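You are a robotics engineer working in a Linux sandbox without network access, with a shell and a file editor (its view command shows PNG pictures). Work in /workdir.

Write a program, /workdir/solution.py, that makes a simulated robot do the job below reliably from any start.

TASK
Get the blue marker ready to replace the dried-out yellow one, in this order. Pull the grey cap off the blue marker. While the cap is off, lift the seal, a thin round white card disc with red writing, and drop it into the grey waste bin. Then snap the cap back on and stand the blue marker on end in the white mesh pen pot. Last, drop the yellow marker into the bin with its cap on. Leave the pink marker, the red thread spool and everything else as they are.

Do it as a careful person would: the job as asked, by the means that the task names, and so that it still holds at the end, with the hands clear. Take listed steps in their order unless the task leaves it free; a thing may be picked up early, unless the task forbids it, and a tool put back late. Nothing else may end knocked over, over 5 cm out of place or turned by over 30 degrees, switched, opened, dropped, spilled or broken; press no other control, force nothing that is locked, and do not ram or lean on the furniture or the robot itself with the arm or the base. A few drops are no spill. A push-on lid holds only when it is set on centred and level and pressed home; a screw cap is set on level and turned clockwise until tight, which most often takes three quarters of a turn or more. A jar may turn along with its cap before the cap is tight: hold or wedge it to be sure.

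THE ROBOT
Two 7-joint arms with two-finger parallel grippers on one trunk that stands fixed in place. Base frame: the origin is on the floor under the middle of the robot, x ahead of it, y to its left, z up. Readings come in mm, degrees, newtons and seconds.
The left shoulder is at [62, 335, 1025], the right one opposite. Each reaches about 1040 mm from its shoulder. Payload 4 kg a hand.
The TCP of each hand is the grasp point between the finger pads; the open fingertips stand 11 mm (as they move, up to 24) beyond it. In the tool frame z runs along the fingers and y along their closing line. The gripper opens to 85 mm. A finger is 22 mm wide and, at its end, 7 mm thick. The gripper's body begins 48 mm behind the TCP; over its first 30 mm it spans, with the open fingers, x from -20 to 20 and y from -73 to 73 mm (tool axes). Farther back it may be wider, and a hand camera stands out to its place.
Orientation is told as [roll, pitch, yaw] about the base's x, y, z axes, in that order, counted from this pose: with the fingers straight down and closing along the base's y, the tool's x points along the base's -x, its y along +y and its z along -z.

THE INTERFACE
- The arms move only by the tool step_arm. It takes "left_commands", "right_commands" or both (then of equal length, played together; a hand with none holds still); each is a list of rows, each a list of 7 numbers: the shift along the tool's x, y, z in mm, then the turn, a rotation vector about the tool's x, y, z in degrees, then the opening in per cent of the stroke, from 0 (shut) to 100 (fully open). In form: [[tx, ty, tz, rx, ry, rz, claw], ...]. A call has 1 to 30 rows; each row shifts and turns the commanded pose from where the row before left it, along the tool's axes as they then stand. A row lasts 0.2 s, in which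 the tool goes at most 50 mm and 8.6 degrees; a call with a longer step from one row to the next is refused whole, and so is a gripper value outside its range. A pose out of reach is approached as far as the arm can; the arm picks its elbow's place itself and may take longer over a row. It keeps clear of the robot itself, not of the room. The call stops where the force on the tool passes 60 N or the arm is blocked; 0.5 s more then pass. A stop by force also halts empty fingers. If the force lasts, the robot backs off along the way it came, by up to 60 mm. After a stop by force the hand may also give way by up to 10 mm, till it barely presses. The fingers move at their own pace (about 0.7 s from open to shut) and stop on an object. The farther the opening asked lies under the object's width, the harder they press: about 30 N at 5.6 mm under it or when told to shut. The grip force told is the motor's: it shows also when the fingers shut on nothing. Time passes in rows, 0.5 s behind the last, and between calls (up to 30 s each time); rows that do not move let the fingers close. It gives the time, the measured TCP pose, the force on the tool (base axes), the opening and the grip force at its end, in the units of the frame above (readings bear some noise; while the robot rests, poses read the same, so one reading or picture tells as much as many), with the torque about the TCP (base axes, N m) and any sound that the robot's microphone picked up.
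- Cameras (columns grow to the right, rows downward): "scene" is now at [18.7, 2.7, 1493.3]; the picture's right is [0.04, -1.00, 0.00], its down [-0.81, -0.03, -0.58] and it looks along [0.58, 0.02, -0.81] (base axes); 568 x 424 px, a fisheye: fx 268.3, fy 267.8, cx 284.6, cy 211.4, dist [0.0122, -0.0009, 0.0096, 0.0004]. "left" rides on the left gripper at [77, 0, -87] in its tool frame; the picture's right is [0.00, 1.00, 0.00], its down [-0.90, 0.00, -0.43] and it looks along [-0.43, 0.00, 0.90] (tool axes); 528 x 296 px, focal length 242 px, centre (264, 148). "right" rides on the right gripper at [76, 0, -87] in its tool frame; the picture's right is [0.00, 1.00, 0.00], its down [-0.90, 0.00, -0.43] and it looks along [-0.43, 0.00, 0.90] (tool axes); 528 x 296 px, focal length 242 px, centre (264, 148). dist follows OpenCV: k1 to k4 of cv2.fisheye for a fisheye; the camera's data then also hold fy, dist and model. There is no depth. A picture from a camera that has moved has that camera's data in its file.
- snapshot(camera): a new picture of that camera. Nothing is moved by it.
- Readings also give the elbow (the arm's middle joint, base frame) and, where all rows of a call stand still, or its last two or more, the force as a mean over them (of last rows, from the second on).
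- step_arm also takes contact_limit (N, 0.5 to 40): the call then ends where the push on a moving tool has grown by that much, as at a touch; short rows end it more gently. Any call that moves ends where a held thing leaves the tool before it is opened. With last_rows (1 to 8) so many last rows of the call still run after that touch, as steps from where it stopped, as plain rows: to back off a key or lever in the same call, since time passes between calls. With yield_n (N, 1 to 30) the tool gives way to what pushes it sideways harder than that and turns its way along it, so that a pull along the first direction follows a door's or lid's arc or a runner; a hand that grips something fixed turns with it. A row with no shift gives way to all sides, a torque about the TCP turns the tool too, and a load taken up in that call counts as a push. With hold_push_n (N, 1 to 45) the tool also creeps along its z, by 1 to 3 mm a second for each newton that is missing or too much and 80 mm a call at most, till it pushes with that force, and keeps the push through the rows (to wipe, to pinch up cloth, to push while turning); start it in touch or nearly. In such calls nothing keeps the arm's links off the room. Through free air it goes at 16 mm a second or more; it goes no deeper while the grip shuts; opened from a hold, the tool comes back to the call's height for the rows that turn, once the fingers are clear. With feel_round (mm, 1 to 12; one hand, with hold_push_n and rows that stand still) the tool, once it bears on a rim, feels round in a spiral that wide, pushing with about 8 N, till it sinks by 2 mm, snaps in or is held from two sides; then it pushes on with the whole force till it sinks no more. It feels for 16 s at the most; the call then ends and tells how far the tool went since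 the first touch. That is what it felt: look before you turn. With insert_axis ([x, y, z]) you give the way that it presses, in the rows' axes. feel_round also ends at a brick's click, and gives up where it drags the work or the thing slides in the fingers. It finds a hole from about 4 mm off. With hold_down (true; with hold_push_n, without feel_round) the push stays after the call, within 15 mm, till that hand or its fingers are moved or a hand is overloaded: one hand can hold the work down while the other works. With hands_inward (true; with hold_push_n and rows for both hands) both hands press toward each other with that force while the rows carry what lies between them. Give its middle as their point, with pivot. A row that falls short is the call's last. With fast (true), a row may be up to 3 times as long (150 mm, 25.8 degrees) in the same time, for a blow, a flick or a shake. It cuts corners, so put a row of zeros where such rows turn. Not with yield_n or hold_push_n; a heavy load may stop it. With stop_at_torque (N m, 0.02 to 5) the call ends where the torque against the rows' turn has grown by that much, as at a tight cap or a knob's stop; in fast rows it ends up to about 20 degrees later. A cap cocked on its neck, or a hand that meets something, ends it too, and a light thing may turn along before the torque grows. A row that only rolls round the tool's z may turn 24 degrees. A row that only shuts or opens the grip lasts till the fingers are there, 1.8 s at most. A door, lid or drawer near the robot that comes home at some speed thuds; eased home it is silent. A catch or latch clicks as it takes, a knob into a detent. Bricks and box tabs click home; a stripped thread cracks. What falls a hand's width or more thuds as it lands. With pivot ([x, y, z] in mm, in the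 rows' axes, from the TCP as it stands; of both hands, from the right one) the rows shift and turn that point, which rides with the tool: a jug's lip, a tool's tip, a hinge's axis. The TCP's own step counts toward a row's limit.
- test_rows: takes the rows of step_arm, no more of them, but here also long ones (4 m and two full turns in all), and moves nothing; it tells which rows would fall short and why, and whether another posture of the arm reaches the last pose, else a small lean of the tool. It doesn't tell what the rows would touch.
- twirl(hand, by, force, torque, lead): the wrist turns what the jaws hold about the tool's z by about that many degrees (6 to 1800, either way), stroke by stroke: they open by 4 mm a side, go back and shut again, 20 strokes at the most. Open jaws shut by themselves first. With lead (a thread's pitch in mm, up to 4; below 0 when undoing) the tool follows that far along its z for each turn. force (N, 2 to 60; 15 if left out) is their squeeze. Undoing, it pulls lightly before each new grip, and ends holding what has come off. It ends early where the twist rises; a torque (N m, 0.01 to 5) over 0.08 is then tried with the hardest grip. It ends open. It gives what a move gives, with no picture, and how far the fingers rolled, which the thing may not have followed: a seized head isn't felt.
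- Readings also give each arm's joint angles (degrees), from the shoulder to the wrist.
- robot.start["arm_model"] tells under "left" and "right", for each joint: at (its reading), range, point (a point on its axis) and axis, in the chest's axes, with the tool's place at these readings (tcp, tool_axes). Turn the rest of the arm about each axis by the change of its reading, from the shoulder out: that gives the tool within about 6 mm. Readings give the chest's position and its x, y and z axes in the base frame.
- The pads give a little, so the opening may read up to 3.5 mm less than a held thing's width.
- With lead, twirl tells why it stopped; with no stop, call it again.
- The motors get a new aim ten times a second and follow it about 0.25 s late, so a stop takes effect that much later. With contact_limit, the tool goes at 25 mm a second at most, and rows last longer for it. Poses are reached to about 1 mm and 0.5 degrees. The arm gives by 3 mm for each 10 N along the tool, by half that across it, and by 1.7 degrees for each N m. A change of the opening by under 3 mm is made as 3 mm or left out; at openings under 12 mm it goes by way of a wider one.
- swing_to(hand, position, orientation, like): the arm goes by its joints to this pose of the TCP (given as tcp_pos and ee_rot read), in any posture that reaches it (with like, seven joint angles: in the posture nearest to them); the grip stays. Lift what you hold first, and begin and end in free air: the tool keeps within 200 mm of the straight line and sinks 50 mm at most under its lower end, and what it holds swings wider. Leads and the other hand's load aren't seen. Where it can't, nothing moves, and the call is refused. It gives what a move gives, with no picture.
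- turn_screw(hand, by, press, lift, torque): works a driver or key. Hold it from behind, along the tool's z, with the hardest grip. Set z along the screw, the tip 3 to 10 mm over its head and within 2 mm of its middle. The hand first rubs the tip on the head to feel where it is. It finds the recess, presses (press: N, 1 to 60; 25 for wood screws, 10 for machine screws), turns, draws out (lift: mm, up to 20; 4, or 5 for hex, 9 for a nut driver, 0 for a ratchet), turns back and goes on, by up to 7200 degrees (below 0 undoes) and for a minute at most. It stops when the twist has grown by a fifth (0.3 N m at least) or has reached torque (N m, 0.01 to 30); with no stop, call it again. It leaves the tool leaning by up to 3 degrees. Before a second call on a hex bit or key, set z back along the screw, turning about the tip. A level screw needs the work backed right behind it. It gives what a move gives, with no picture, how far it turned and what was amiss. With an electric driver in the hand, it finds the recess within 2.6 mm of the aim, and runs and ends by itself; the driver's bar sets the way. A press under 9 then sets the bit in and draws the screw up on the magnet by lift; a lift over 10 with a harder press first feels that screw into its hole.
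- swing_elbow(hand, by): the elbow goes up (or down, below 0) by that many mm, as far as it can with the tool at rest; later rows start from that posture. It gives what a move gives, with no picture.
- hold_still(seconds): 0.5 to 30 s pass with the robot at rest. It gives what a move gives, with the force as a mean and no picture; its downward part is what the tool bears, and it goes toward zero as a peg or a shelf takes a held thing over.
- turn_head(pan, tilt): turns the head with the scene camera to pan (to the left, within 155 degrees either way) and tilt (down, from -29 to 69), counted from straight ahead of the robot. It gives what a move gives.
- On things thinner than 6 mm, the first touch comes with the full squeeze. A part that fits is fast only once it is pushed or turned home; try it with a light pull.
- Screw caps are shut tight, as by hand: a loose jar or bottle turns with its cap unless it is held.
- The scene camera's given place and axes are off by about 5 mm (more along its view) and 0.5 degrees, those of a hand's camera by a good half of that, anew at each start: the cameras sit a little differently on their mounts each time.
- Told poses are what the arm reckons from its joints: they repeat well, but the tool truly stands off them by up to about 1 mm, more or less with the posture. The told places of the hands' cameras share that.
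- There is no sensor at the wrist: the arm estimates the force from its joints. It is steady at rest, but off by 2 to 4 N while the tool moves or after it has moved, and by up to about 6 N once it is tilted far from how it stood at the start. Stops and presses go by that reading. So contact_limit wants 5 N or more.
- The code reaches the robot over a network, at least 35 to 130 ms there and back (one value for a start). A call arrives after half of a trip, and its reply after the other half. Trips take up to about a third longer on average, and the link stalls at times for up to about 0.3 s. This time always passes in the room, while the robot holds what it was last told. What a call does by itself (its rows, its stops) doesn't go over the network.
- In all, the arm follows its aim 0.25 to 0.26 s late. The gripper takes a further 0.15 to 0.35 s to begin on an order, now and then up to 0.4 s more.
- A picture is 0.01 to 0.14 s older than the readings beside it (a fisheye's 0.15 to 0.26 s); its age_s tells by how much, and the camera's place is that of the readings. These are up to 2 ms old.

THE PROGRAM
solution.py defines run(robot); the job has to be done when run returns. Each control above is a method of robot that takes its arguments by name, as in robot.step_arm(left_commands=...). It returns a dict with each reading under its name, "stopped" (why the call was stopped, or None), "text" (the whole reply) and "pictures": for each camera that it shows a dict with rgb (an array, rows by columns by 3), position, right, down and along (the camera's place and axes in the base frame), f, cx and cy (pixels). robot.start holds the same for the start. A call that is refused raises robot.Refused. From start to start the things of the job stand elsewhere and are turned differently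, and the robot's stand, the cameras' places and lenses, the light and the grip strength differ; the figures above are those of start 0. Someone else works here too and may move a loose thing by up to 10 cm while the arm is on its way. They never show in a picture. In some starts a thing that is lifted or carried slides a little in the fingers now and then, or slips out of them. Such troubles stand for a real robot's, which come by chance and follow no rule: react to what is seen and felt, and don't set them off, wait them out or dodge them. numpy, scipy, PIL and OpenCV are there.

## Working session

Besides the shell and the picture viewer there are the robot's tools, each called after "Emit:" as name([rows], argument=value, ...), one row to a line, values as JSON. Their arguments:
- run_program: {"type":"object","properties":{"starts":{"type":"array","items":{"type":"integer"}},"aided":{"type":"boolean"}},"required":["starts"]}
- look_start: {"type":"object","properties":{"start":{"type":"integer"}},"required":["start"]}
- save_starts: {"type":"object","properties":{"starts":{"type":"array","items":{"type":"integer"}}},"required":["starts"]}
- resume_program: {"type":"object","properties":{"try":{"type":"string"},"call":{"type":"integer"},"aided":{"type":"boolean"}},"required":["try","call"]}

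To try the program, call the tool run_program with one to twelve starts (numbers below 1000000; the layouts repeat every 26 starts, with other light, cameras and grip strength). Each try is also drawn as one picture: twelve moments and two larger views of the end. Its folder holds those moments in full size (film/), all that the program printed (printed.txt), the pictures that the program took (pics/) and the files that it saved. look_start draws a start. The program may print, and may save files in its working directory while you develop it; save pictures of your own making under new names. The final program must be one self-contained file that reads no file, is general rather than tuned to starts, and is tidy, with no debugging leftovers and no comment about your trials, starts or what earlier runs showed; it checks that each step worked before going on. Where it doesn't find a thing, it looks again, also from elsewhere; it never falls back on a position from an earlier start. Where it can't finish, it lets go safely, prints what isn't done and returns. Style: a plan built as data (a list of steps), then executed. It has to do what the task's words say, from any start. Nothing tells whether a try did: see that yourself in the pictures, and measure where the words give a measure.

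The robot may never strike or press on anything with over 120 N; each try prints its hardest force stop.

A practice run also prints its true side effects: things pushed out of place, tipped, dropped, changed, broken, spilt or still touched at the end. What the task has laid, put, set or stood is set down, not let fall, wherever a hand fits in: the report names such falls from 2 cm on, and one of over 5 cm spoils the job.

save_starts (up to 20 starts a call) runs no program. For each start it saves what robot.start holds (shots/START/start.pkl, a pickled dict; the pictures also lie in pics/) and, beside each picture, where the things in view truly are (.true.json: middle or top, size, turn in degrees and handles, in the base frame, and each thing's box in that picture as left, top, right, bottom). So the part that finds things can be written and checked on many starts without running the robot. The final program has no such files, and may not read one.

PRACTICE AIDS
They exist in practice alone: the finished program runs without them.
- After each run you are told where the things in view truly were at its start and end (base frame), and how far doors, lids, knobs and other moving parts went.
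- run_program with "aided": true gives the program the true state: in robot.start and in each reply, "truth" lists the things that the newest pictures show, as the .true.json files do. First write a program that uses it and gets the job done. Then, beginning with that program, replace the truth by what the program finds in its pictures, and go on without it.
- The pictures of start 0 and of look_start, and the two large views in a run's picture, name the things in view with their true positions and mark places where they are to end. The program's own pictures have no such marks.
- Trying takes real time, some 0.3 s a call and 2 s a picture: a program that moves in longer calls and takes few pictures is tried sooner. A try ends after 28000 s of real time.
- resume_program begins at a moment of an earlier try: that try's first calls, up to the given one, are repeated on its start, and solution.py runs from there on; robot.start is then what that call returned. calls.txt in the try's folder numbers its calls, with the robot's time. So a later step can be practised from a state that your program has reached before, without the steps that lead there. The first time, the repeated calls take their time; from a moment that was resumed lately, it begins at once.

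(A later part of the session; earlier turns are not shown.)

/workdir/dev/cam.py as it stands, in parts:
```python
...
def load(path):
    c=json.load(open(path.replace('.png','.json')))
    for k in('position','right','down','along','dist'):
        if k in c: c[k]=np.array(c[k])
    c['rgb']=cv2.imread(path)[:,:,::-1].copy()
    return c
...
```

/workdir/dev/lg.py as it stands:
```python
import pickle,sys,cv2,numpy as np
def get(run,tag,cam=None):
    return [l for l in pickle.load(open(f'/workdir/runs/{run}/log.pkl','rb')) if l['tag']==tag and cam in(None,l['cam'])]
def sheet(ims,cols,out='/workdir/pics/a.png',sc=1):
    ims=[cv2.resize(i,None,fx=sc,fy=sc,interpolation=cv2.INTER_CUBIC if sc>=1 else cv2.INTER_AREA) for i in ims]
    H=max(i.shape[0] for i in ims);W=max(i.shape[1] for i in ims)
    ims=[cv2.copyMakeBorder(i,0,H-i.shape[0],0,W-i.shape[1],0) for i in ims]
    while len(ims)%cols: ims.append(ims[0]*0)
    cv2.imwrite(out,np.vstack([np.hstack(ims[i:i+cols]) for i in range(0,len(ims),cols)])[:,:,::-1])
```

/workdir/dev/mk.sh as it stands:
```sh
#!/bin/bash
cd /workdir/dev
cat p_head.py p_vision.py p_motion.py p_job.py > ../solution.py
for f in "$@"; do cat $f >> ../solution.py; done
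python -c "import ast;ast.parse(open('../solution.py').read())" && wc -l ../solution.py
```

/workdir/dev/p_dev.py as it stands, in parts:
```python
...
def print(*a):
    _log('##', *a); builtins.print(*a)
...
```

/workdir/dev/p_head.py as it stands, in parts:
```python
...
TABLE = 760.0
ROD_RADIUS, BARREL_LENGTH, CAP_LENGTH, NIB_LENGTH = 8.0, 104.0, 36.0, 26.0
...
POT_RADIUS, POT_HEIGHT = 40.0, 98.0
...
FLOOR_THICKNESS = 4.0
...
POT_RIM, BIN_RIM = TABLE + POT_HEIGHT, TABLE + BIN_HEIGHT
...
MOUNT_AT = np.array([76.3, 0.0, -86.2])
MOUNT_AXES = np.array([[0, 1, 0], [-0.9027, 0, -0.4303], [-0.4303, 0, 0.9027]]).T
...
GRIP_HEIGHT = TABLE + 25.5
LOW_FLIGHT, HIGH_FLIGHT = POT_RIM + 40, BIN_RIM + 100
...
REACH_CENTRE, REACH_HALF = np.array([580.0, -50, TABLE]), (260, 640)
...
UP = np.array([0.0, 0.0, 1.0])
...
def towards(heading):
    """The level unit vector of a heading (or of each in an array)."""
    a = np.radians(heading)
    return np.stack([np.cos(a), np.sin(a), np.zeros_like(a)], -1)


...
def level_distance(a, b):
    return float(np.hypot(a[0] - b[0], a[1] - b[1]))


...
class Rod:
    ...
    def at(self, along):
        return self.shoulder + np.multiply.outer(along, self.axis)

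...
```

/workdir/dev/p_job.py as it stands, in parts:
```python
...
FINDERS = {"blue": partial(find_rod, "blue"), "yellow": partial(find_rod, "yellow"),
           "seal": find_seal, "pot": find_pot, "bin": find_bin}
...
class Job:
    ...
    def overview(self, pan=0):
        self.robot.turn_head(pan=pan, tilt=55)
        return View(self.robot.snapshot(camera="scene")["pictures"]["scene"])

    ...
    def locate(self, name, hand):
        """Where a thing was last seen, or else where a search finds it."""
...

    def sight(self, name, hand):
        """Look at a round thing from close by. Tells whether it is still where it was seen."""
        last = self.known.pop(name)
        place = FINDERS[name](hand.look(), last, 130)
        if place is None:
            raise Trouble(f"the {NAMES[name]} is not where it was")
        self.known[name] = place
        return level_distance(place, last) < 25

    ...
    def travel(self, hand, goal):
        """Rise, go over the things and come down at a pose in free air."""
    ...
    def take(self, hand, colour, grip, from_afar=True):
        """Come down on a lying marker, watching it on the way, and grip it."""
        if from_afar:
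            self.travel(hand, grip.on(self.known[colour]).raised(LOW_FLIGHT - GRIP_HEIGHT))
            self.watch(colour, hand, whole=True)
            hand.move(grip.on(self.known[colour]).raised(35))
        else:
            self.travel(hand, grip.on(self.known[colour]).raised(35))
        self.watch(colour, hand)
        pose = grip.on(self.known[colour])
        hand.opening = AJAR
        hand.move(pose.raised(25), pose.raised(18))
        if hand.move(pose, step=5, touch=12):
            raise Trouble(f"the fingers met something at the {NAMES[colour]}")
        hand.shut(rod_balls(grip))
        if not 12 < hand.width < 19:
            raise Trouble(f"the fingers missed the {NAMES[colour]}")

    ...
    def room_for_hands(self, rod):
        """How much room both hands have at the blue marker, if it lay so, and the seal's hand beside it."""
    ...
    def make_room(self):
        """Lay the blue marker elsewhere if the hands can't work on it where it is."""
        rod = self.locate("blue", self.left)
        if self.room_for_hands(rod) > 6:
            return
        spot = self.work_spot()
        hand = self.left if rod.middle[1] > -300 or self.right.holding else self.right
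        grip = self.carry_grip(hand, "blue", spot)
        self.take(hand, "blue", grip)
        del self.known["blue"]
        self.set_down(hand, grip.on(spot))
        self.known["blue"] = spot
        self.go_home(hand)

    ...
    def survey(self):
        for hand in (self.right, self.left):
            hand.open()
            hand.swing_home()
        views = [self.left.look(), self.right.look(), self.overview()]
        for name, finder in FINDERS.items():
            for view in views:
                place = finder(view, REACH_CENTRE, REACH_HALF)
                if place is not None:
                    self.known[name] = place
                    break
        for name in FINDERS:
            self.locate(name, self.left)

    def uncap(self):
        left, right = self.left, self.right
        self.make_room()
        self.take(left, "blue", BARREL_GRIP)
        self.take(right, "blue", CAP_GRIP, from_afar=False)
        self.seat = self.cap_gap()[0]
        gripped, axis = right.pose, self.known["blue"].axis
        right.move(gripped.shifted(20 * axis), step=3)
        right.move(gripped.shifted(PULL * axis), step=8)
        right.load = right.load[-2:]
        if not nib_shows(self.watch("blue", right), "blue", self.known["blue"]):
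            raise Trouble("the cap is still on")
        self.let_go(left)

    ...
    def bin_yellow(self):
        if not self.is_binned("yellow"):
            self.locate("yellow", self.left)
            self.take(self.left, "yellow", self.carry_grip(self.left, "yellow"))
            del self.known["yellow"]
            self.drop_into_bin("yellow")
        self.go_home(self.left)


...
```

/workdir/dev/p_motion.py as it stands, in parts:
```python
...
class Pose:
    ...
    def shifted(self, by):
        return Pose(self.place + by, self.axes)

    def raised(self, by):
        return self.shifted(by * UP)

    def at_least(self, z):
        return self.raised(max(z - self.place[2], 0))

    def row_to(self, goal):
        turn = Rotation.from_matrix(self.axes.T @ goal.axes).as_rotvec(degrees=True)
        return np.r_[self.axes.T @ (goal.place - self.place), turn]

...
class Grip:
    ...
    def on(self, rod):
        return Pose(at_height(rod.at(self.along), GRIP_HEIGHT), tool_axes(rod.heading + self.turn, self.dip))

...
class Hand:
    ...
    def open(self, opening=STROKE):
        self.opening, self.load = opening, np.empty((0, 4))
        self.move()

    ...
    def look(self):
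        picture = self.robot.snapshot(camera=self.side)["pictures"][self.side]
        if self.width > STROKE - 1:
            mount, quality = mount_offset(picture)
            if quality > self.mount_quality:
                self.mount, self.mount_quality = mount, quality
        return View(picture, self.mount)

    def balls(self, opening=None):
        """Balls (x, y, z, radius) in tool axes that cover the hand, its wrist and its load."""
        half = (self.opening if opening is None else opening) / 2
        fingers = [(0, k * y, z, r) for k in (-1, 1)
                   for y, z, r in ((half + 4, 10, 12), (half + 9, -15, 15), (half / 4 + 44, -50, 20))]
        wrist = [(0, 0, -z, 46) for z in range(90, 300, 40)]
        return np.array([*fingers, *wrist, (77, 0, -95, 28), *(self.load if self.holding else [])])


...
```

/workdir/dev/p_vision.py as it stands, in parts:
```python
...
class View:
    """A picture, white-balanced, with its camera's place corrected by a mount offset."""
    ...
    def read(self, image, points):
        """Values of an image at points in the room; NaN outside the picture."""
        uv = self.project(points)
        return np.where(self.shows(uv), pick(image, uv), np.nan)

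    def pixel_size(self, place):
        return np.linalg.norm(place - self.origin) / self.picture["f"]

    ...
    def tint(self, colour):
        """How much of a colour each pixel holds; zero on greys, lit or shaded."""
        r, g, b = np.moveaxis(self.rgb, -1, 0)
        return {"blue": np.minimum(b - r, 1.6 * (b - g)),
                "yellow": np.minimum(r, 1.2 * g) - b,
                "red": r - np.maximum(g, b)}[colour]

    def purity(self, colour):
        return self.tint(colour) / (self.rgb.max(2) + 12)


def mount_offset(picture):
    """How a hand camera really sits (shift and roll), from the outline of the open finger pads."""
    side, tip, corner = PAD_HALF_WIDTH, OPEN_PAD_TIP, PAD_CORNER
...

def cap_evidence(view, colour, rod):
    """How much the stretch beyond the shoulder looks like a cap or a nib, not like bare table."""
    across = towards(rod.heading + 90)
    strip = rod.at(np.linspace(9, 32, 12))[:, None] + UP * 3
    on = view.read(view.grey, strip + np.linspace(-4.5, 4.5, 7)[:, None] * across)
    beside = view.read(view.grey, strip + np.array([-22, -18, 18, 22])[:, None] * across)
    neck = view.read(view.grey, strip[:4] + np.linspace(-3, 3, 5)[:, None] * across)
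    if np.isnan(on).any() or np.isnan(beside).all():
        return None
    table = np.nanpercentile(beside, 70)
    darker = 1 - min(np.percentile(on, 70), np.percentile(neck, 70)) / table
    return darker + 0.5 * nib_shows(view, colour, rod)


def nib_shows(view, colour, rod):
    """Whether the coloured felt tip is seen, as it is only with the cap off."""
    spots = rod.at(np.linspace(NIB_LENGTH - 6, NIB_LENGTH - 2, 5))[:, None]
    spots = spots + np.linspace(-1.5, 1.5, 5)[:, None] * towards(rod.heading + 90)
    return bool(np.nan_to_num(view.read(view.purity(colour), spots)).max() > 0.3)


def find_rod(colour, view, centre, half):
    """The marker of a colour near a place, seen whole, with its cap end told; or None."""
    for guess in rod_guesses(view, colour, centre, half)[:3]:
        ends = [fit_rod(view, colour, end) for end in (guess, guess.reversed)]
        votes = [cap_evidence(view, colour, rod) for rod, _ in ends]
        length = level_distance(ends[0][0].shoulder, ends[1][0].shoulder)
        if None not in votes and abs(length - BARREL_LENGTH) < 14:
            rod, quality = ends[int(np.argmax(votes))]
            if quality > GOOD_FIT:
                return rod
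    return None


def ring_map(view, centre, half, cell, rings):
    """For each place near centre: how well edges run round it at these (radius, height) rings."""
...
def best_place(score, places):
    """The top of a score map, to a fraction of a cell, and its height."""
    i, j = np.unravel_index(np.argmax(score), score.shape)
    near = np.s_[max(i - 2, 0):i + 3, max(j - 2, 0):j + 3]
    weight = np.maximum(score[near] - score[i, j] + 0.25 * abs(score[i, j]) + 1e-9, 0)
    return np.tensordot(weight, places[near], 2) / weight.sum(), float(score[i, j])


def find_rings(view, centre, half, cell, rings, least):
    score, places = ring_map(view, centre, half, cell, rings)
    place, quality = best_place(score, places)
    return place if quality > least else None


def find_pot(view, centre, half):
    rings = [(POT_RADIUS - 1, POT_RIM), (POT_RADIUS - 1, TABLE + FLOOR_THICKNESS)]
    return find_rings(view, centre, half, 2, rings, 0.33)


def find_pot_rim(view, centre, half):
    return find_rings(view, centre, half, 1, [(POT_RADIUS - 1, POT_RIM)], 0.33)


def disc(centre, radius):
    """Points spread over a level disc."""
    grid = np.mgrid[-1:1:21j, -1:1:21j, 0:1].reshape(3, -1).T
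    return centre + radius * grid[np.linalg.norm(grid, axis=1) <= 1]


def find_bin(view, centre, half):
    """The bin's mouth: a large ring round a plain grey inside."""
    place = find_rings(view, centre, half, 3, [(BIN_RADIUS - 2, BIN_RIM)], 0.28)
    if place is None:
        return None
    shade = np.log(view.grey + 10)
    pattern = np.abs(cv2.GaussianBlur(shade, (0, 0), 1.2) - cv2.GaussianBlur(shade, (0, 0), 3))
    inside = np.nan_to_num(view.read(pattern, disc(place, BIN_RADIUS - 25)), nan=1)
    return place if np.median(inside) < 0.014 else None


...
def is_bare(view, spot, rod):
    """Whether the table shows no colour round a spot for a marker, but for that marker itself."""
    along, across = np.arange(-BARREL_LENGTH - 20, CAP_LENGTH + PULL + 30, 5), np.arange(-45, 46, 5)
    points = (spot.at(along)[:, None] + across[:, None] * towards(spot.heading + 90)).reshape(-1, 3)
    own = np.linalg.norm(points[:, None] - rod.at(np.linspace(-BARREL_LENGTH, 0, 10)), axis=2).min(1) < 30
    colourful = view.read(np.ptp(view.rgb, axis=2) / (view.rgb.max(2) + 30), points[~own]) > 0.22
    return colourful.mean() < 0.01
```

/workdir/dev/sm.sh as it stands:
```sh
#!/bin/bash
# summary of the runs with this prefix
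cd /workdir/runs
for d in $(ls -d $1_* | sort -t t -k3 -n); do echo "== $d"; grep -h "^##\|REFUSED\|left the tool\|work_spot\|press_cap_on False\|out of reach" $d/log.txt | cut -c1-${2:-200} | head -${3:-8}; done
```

```bash
cd /workdir; dev/sm.sh 011; sed -n '5,62p' runs/011_start2/log.txt | cut -c1-190; grep -n -A12 "stand_in_pot" runs/011_start2/log.txt | cut -c1-230 | head -24; grep -B6 -A10 "^## Could" runs/011_start0/log.txt | cut -c1-200
```

```text
== 011_start0
## Could not drop the yellow marker into the bin: the yellow marker is not where it was.
## The job is done.
== 011_start2
## Could not stand the blue marker in the pen pot: the right hand finds no clear way.
## Could not stand the blue marker in the pen pot: the right hand finds no clear way.
## Could not stand the blue marker in the pen pot: the right hand finds no clear way.
## Could not stand the blue marker in the pen pot: the right hand finds no clear way.
## Not done: stand the blue marker in the pen pot; drop the yellow marker into the bin.
== 011_start3
10 snap scene overview<work_spot<make_room
   = work_spot Rod(shoulder=array([ 540.3, -185.8,  768. ]), heading=-90.0) 
## The job is done.
== 011_start9
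10 snap scene overview<work_spot<make_room
   = work_spot Rod(shoulder=array([ 525.4, -233.4,  768. ]), heading=-90.0) 
## The job is done.
== 011_start10
## The job is done.
== 011_start20
10 snap scene overview<work_spot<make_room
   = work_spot Rod(shoulder=array([ 525.4, -138.3,  768. ]), heading=-90.0) 
## The job is done.
== 011_start24
10 snap scene overview<work_spot<make_room
   = work_spot Rod(shoulder=array([ 659.1, -138.3,  768. ]), heading=-90.0) 
## The job is done.
== 011_start25
10 snap scene overview<work_spot<make_room
   = work_spot Rod(shoulder=array([ 570., -170.,  768.]), heading=-90.0) 
## The job is done.
5 snap left survey marker[550, -102, 768]/-90.0/90 round gree[550, 40, 803]/-90.0/0 pen pot[620, -282, 764]/6.0/None marker[530, 138, 768]/-90.0/90 waste bin[519, 449, 895]/-174.0/0 pen pot[
6 snap right survey
8 snap scene overview<survey
10 l travel<take<uncap 16.5 [552.5 -71.  898.2] F [-0.1, -1.5, 0.6] w 85.1 q [ 22  43  -4  83 -41  46  92]
11 snap left watch<take<uncap marker cap[550, -159, 768]/-90.0/90 marker cap[530, 81, 768]/-90.0/90
   = watch  [ 551.2 -102.   768. ] -89.7
12 l take<uncap 18.5 [551.3 -73.  821.1] F [-2.8, 0.6, 1.2] w 85.1 q [ 20  50  -9  86 -44  37 100]
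13 snap left watch<take<uncap
   = watch  [ 550.7 -101.9  768. ] -90.1
14 l take<uncap 20.3 [550.6 -72.8 803.8] F [-1.3, -0.9, 0.7] w 38.0 q [ 20  52  -8  86 -46  36 102]
15 l take<uncap 21.6 [550.9 -72.8 785.7] F [-1.1, -1.2, 2.7] w 38.0 q [ 19  54  -9  86 -46  34 104]
16 l shut<take<uncap 23.0 [551.  -72.8 786.5] F [-0.8, -1.6, 3.9] w 15.6 q [ 19  54  -9  86 -46  34 104]
18 r travel<take<uncap 25.9 [ 551.  -164.1  820.1] F [-2.2, 1.5, 0.9] w 85.1 q [ -6  46  -6  97 -44  48 124]
19 snap right watch<take<uncap marker[551, -102, 768]/174.0/90
   = watch  [ 550.7 -102.1  768. ] -89.8
20 r take<uncap 27.6 [ 551.  -164.5  803.9] F [-0.9, 2.1, -1.1] w 38.4 q [ -6  47  -7  97 -44  46 125]
21 r take<uncap 29.1 [ 551.3 -164.7  785.4] F [-1.5, 2.7, 1.8] w 38.4 q [ -6  50  -7  97 -45  44 127]
22 r shut<take<uncap 30.4 [ 551.3 -164.7  786. ] F [-3.9, 2.2, 2.5] w 15.2 q [ -6  49  -8  97 -45  44 127]
23 snap right watch<cap_gap<uncap marker cap[551, -159, 768]/-127.0/90
   = watch  [ 550.8 -102.1  768. ] -89.8
   = cap_gap [24.3 -0.1  0.1] 
24 r uncap 32.6 [ 550.8 -183.7  785.9] F [-2.4, 3.6, 4.7] w 15.2 q [ -8  50  -7  97 -44  46 128] heard: pop
25 r uncap 33.9 [ 550.3 -213.4  786. ] F [-0.8, 3.2, 3.5] w 15.2 q [-12  50  -7  96 -42  47 130]
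26 snap right watch<uncap pen pot[623, -302, 764]/10.0/None marker cap[550, -208, 768]/-109.0/90 pen pot[623, -302, 809]/10.0/0
   = watch  [ 550.5 -103.4  768. ] -90.0
27 l open<let_go<uncap 35.5 [550.6 -72.5 785. ] F [0.3, -1.2, 1.9] w 37.6 q [ 19  54  -9  86 -46  34 104]
28 l let_go<uncap 36.7 [550.3 -73.  836. ] F [-1.0, -1.5, 0.0] w 37.6 q [ 20  48  -7  86 -44  39  98]
29 l open<let_go<uncap 38.3 [550.1 -72.7 835.7] F [-1.1, -1.6, 0.0] w 85.1 q [ 20  48  -8  86 -44  39  99]
31 l travel<pinch_seal<bin_seal 41.0 [542.3  37.2 890.6] F [-1.6, -1.0, 1.8] w 85.1 q [74 42 46 97 -5 35 34]
32 snap left sight<pinch_seal<bin_seal thread spo[550, 40, 781]/-90.0/0
   = sight True [550.6  39.3 803. ]
34 l pinch_seal<bin_seal 46.8 [489.2  39.  818.3] F [-1.1, -2.8, 2.6] w 27.0 q [  65   64    0  127  117   79 -100]
35 snap left pinch_seal<bin_seal
36 l pinch_seal<bin_seal 48.5 [514.3  39.1 818.9] F [-1.0, -2.5, 2.7] w 27.0 q [ 62  63   1 125 120  77 -98]
37 l shut<pinch_seal<bin_seal 49.8 [514.   39.1 818.6] F [-1.7, -2.6, 3.1] w 0.4 q [ 62  63   1 125 120  77 -98]
38 l pinch_seal<bin_seal 51.2 [513.8  38.7 878.7] F [0.8, -3.4, 3.1] w 0.4 q [ 63  53   2 128 118  73 -91]
40 l travel<hover_over_bin<drop_into_bin 56.8 [ 521.6  449.6 1129.7] F [-0.5, -1.8, 1.6] w 0.4 q [-28  16 -19  74   6  81  86]
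41 snap left sight<hover_over_bin<drop_into_bin round gree[529, 454, 1085]/-76.0/78
   = sight True [ 520.8  447.2 1030. ]
42 l drop_into_bin<bin_seal 58.1 [ 521.1  447.1 1050.2] F [0.6, 0.0, -1.3] w 0.4 q [-28  17 -18  87   6  67  85]
43 l open<drop_into_bin<bin_seal 59.7 [ 520.6  447.4 1050.1] F [0.9, 0.4, -2.0] w 85.1 q [-28  17 -18  87   6  67  85] heard: thud
44 l drop_into_bin<bin_seal 60.7 [ 520.8  447.7 1130.1] F [0.1, -1.6, 1.0] w 85.1 q [-28  16 -18  74   6  81  86]
45 snap left drop_into_bin<bin_seal round gree[510, 447, 764]/-75.0/0
47 l travel<take<recap 64.2 [549.8 -75.6 899.4] F [-1.1, 0.6, 2.4] w 85.1 q [  6  48 -36  82  -8  39  68]
48 snap left watch<take<recap marker cap[828, -301, 768]/172.0/90
   = watch  [ 551.7 -101.5  768. ] -90.0
49 l take<recap 65.5 [551.8 -72.3 820.7] F [-1.2, -2.5, 0.5] w 85.1 q [  5  56 -36  85  -7  30  72]
50 snap left watch<take<recap
   = watch  [ 551.6 -101.5  768. ] -89.9
51 l take<recap 67.3 [551.6 -72.4 804.1] F [0.7, 0.0, 1.9] w 38.4 q [  5  57 -35  85  -6  29  73]
52 l take<recap 68.7 [551.5 -72.2 785.8] F [-1.1, -0.5, 0.6] w 38.4 q [  5  59 -35  85  -6  27  74]
53 l shut<take<recap 70.0 [551.5 -72.1 786.4] F [-0.4, -0.9, 2.2] w 15.6 q [  5  59 -35  86  -6  27  74]
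54 snap right watch<cap_gap<line_up_cap
   = watch  [ 551.  -103.5  768. ] -89.8
   = cap_gap [72.3 -1.   0. ] 
55 r line_up_cap<press_cap_on<recap 71.6 [ 552.6 -197.   786.3] F [-3.1, -1.9, 3.5] w 15.2 q [ -9  50  -6  97 -44  47 129]
56 snap right watch<cap_gap<line_up_cap pen pot[624, -302, 764]/9.0/None marker cap[552, -191, 768]/121.0/90 pen pot[624, -302, 809]/9.0/0
   = watch  [ 550.9 -103.1  768. ] -89.8
109:92 r travel<take<stand_in_pot 108.0 [ 544.8 -166.9  898. ] F [-2.4, 1.7, 0.1] w 85.1 q [ -4  36  -4  97 -42  54 115]
110:93 snap right watch<take<stand_in_pot marker cap[551, -160, 768]/-179.0/90
111-   = watch  [ 551.4 -103.3  768. ] -90.0
112:94 r take<stand_in_pot 109.4 [ 552.1 -165.7  821.1] F [-2.8, 2.1, -0.1] w 85.1 q [ -6  46  -7  96 -43  48 123]
113:95 snap right watch<take<stand_in_pot
114-   = watch  [ 550.8 -103.5  768. ] -90.0
115:96 r take<stand_in_pot 111.1 [ 550.4 -165.9  803.6] F [-2.6, 2.3, 1.2] w 38.0 q [ -6  47  -6  97 -45  46 126]
116:97 r take<stand_in_pot 112.5 [ 550.7 -165.8  785.2] F [-0.9, 1.2, 0.2] w 38.0 q [ -6  50  -7  97 -45  45 128]
117:98 r shut<take<stand_in_pot 113.7 [ 551.1 -165.9  785.9] F [0.7, 1.7, 3.2] w 15.6 q [ -6  50  -7  97 -45  45 128]
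118-99 test reaches<choose<travel right hand would fall short: row 2, 3 (row 2: joint 4 at its end (1 is at the shoulder); short by 174.0 mm and 28.0 degrees; no clear posture reaches the last pose from here)
119-100 test reaches<choose<travel right hand would fall short: row 3, 4 (row 3: joint 4 at its end (1 is at the shoulder); short by 219.0 mm and 30.0 degrees; no clear posture reaches the last pose from here)
120-101 test reaches<choose<travel right hand would fall short: row 3, 4 (row 3: joint 4 at its end (1 is at the shoulder); short by 219.0 mm and 30.0 degrees; no clear posture reaches the last pose from here)
121-102 test reaches<choose<travel right hand would fall short: row 3, 4 (row 3: joint 4 at its end (1 is at the shoulder); short by 224.0 mm and 30.0 degrees; no clear posture reaches the last pose from here)
122-## Could not stand the blue marker in the pen pot: the right hand finds no clear way.
123-103 r open<let_go<stand_back 115.4 [ 551.1 -165.9  785.1] F [-1.3, 0.9, 0.1] w 37.6 q [ -6  50  -7  97 -45  44 128]
124-104 r let_go<stand_back 116.4 [ 550.5 -166.3  835.4] F [0.3, 1.1, -0.8] w 37.6 q [ -6  44  -6  97 -42  49 122]
125-105 r open<let_go<stand_back 118.0 [ 550.7 -166.3  835.8] F [-0.1, 1.6, -0.5] w 85.1 q [ -6  44  -6  96 -42  49 122]
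126-107 r travel<go_home<stand_back 121.6 [ 481.2 -399.6 1168.7] F [-2.4, 2.1, 1.7] w 85.1 q [-12  16  -4  65   1  99 158]
127-108 r swing_home<go_home<stand_back 123.1 [ 480.  -399.7 1169.9] F [-2.2, 1.5, 2.8] w 85.1 q [-13  16  -4  65   1  99 158]
128-110 snap scene overview<views<locate
129:112 r travel<take<stand_in_pot 126.9 [ 544.  -167.3  898. ] F [-2.4, 1.1, 2.1] w 85.1 q [ -4  36  -4  97 -42  54 115]
130:113 snap right watch<take<stand_in_pot
131-   = watch  [ 551.1 -102.6  768. ] -89.9
132:114 r take<stand_in_pot 128.4 [ 551.6 -165.3  820. ] F [-2.5, 2.5, 0.7] w 85.1 q [ -6  46  -7  97 -43  48 124]
   = carry_grip Grip(along=-39.0, turn=180, dip=90) 
95 l travel<take<bin_yellow 117.6 [632.3 113.5 896.7] F [0.4, 1.6, -0.4] w 85.3 q [22 48  4 60 -3 72 71]
96 snap left watch<take<bin_yellow
   = watch  [631.1 112.7 768. ] 89.8
97 l take<bin_yellow 119.2 [632.  113.2 819.8] F [1.2, 0.2, -2.5] w 85.3 q [23 53  5 66 -4 62 72]
98 snap left watch<take<bin_yellow
## Could not drop the yellow marker into the bin: the yellow marker is not where it was.
100 l travel<go_home<stand_back 124.5 [ 479.9  299.5 1219.6] F [0.0, 0.2, -2.0] w 85.3 q [  2  17  -3  54   1 109 155]
101 l swing_home<go_home<stand_back 125.4 [ 479.8  299.4 1219.7] F [0.2, 0.3, -1.1] w 85.3 q [  2  17  -3  54   1 109 155]
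103 l travel<hover_over_bin<is_binned 128.1 [ 611.4  299.2 1130.1] F [-1.0, 0.5, -0.7] w 85.3 q [ 8 26 10 58 -5 86 94]
104 snap left sight<hover_over_bin<is_binned
   = sight True [ 610.4  299.9 1030. ]
105 snap left is_binned<bin_yellow
107 snap scene overview<views<locate
   = carry_grip Grip(along=-39.0, turn=0, dip=90) 
110 l travel<take<bin_yellow 134.1 [633.7  80.8 898.4] F [-0.7, -1.4, -0.9] w 85.3 q [26 50  6 55 -5 75 70]
111 snap left watch<take<bin_yellow
```

```bash
cd /workdir/dev; cat > t1.py <<'E'
exec(open('/workdir/dev/p_head.py').read()+open('/workdir/dev/p_vision.py').read()+open('/workdir/dev/p_motion.py').read()+open('/workdir/dev/p_job.py').read())
from lg import sheet,get
import time,glob,pickle
np.set_printoptions(precision=1,suppress=True,linewidth=190)
def L(run): return pickle.load(open(f'/workdir/runs/{run}/log.pkl','rb'))
def N(run,n): return [l for l in L(run) if l['n']==n][0]
def VV(l): return View(l['pic'],l['mount'])
def truth(l,name,near=None):
    c=[np.array(x.get('centre',x.get('top')),float) for x in l['truth'] if x['name']==name]
    if not c: return None
    return c[0] if near is None else min(c,key=lambda p:np.linalg.norm(p-near))
def RUNS(*pre): return [d.split('/')[-2] for p in pre for d in sorted(glob.glob(f'/workdir/runs/{p}_*/log.pkl'))]
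E
cat > s1.py <<'E'
exec(open('t1.py').read())
print(N('011_start2',11)['known']); print(N('011_start9',10)['known'])
sheet([N(*a)['pic']['rgb'] for a in [('011_start2',5),('011_start2',6),('011_start0',5),('011_start0',96),('011_start0',98),('011_start9',5)]],3)
E
python s1.py
```

```text
{'blue': Rod(shoulder=array([ 552.5, -140.1,  768. ]), heading=np.float64(-89.625)), 'yellow': Rod(shoulder=array([532.3,  99.5, 768. ]), heading=np.float64(-89.625)), 'seal': array([551.6,  40.6, 803. ]), 'pot': array([691.8, 354.2, 764. ]), 'bin': array([ 520.9,  449.3, 1030. ])}
{'blue': Rod(shoulder=array([ 601.3, -241.4,  768. ]), heading=np.float64(-89.6625)), 'yellow': Rod(shoulder=array([580.6,  -0.6, 768. ]), heading=np.float64(-89.6625)), 'seal': array([600.3, -59.3, 803. ]), 'pot': array([ 617.3, -429.1,  764. ]), 'bin': array([ 525.4,  357.9, 1030. ])}
```

View /workdir/pics/a.png

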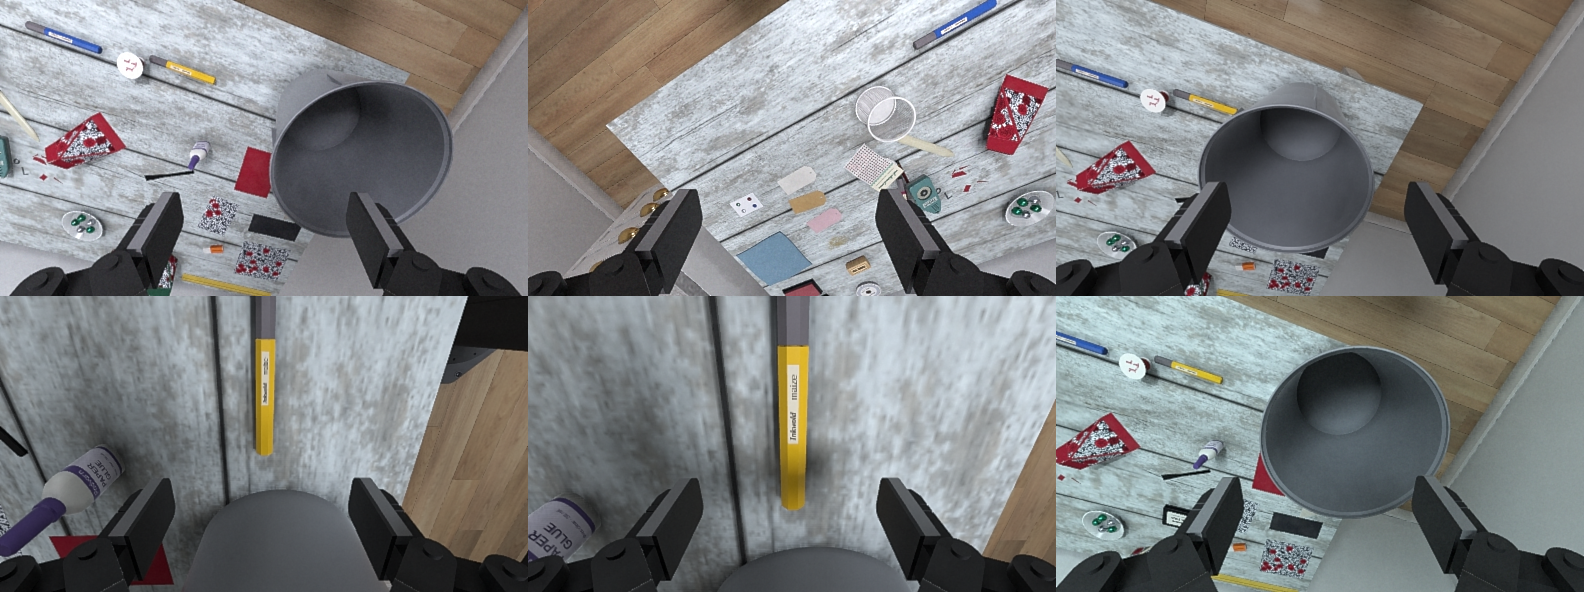

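```bash
cd /workdir/dev; python - <<'E'
s=open('p_vision.py').read()
a=s.index('def cap_evidence('); b=s.index('def nib_shows(')
s=s[:a]+'''def cap_evidence(view, colour, rod):
    """How much speaks for the cap being at this end: grey beyond the barrel, the label, the felt tip."""
    def strip(image, along, across):
        return view.read(image, rod.at(along)[:, None] + np.outer(across, towards(rod.heading + 90)) + 3 * UP)

    beyond, narrow = np.linspace(9, 32, 12), np.linspace(-4, 4, 7)
    cap, neck = strip(view.grey, beyond, narrow), strip(view.grey, beyond[:4], 0.7 * narrow)
    sides = [strip(view.grey, beyond, k * np.linspace(14, 28, 5)) for k in (-1, 1)]
    if np.isnan(cap).any() or any(np.isnan(side).all() for side in sides):
        return None
    darker = 1 - min(np.percentile(cap, 70), np.percentile(neck, 70)) / min(np.nanpercentile(s, 70) for s in sides)
    label = 1 - np.nan_to_num(strip(view.purity(colour), np.linspace(-45, -12, 12), narrow)).mean()
    return darker + label + 0.5 * nib_shows(view, colour, rod)


'''+s[b:]
a=s.index('def find_rings('); b=s.index('def find_bin(')
s=s[:a]+'''def find_rings(view, centre, half, cell, rings, least):
    score, places = ring_map(view, centre, half, cell, rings)
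    place, quality = best_place(score, places)
    return place if quality > least else None


def disc(centre, radius):
    """Points spread over a level disc."""
    grid = np.mgrid[-1:1:21j, -1:1:21j, 0:1].reshape(3, -1).T
    return centre + radius * grid[np.linalg.norm(grid, axis=1) <= 1]


def find_pot(view, centre, half):
    """The pen pot: a rim above a pale round floor."""
    rings = [(POT_RADIUS - 1, POT_RIM), (POT_RADIUS - 1, TABLE + FLOOR_THICKNESS)]
    place = find_rings(view, centre, half, 2, rings, 0.33)
    if place is None:
        return None
    floor = disc(place, POT_RADIUS - 5)
    pale = (view.read(view.grey, floor) > 80) & (view.read(view.colourfulness(), floor) < 0.2)
    return place if pale.mean() > 0.6 else None


def find_pot_rim(view, centre, half):
    return find_rings(view, centre, half, 1, [(POT_RADIUS - 1, POT_RIM)], 0.33)


'''+s[b:]
s=s.replace('''        return self.tint(colour) / (self.rgb.max(2) + 12)
''','''        return self.tint(colour) / (self.rgb.max(2) + 12)

    def colourfulness(self):
        return np.ptp(self.rgb, axis=2) / (self.rgb.max(2) + 30)
''').replace("view.read(np.ptp(view.rgb, axis=2) / (view.rgb.max(2) + 30), points[~own])","view.read(view.colourfulness(), points[~own])")
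s=s.replace("abs(length - BARREL_LENGTH) < 14","abs(length - BARREL_LENGTH) < 5 + 2.5 * view.pixel_size(guess.middle)")
open('p_vision.py','w').write(s)

s=open('p_motion.py').read()
s=s.replace('''    def row_to(self, goal):''','''    def aimed_at(self, point):
        """Shifted at its height so that the hand's camera looks at a point."""
        camera, along = self.place + self.axes @ MOUNT_AT, self.axes @ MOUNT_AXES[:, 2]
        return self.shifted(point - camera - along * (point[2] - camera[2]) / along[2])

    def row_to(self, goal):''')
s=s.replace("(half / 4 + 44, -50, 20))]","(half / 4 + 44, -50, 20), (42, -80, 20))]").replace('''                   for y, z, r in ((half + 4, 10, 12), (half + 9, -15, 15), ''','''                   for y, z, r in ((half + 4, 10, 12), (half + 9, -15, 15), ''')
open('p_motion.py','w').write(s)

s=open('p_job.py').read()
s=s.replace('''            self.travel(hand, grip.on(self.known[colour]).raised(LOW_FLIGHT - GRIP_HEIGHT))
''','''            rod = self.known[colour]
            self.travel(hand, grip.on(rod).at_least(LOW_FLIGHT).aimed_at(rod.at(-45)))
''')
a=s.index("        views = [self.left.look()"); b=s.index("    def uncap(")
s=s[:a]+'''        left, right, scene = self.left.look(), self.right.look(), self.overview()
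        for name, finder in FINDERS.items():
            for view in (right if name in ("blue", "pot") else left, scene):
                place = finder(view, REACH_CENTRE, REACH_HALF)
                if place is not None:
                    self.known.setdefault(name, place)
                    break
        for name in FINDERS:
            self.locate(name, self.left)

'''+s[b:]
s=s.replace('''    def sight(self, name, hand):''','''    def glance(self, view):
        """Note it if a picture shows that the pot or the bin has been moved."""
        for name in {"pot", "bin"} & set(self.known):
            place = FINDERS[name](view, self.known[name], 130)
            if place is not None and level_distance(place, self.known[name]) > 22:
                self.known[name] = place

    def sight(self, name, hand):''')
s=s.replace('''        rod = self.locate("blue", self.left)
        if self.room_for_hands(rod) > 6:''','''        rod = self.locate("blue", self.left)
        self.glance(self.overview())
        if self.room_for_hands(rod) > 6:''')
s=s.replace('''            self.locate("yellow", self.left)
''','''            self.locate("yellow", self.left)
            self.glance(self.left.look())
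''')
open('p_job.py','w').write(s)
E
cat > t8.py <<'E'
exec(open('t1.py').read())
import sys
A=(REACH_CENTRE,REACH_HALF)
def tr(ls,n):
    T={}
    for l in ls:
        for x in l['truth'] or []:
            p=np.array(x.get('centre',x.get('top')),float); k={'pen pot':'pot','waste bin':'bin','round greeting topper':'seal'}.get(x['name'])
            if k: T.setdefault(k,p)
    S=T['seal']; T['blue']=S+[0,-142,0]; T['yellow']=S+[-20,98,0]; return T
for r in RUNS(*sys.argv[1:]):
    ls=L(r)[:3]
    if not ls[0]['truth']: continue
    T=tr(ls,0); out=[r[4:]]
    for n,f in FINDERS.items():
        o=n+':'
        for l in ls:
            p=f(VV(l),*A)
            if p is None: o+=' -'; continue
            e=level_distance(p.at(-39) if isinstance(p,Rod) else p,T[n]); o+=f' {e:.0f}'+('!!' if e>18 else '')
        out.append(o)
    print(' | '.join(out))
E
python t8.py 010 011; ./mk.sh p_dev.py
```

```text
start8 | blue: 2 5 7 | yellow: 2 - 6 | seal: 3 - 554!! | pot: - 6 7 | bin: 1 - 3
start0 | blue: - 2 4 | yellow: 3 - 8 | seal: 4 2 542!! | pot: - 4 - | bin: 2 - 8
start10 | blue: - 4 6 | yellow: - - 7 | seal: 5 6 5 | pot: - 0 5 | bin: 3 - 11
start2 | blue: 7 - 4 | yellow: 6 - 4 | seal: 6 - 2 | pot: - 3 2 | bin: 5 - 9
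start20 | blue: 2 3 8 | yellow: 2 - 9 | seal: 2 - - | pot: - 3 9 | bin: 2 - 14
start24 | blue: 2 1 3 | yellow: 1 - 4 | seal: 2 - 2 | pot: - 3 1 | bin: 2 - 8
start25 | blue: - 5 15 | yellow: 7 - 17 | seal: 8 8 - | pot: - 1 20!! | bin: 4 - 22!!
start3 | blue: 5 2 11 | yellow: 3 - 9 | seal: 4 3 11 | pot: - 3 14 | bin: 3 - 12
start9 | blue: - 1 4 | yellow: 2 - 2 | seal: 2 3 - | pot: - 1 3 | bin: 6 - 6
1150 ../solution.py
```

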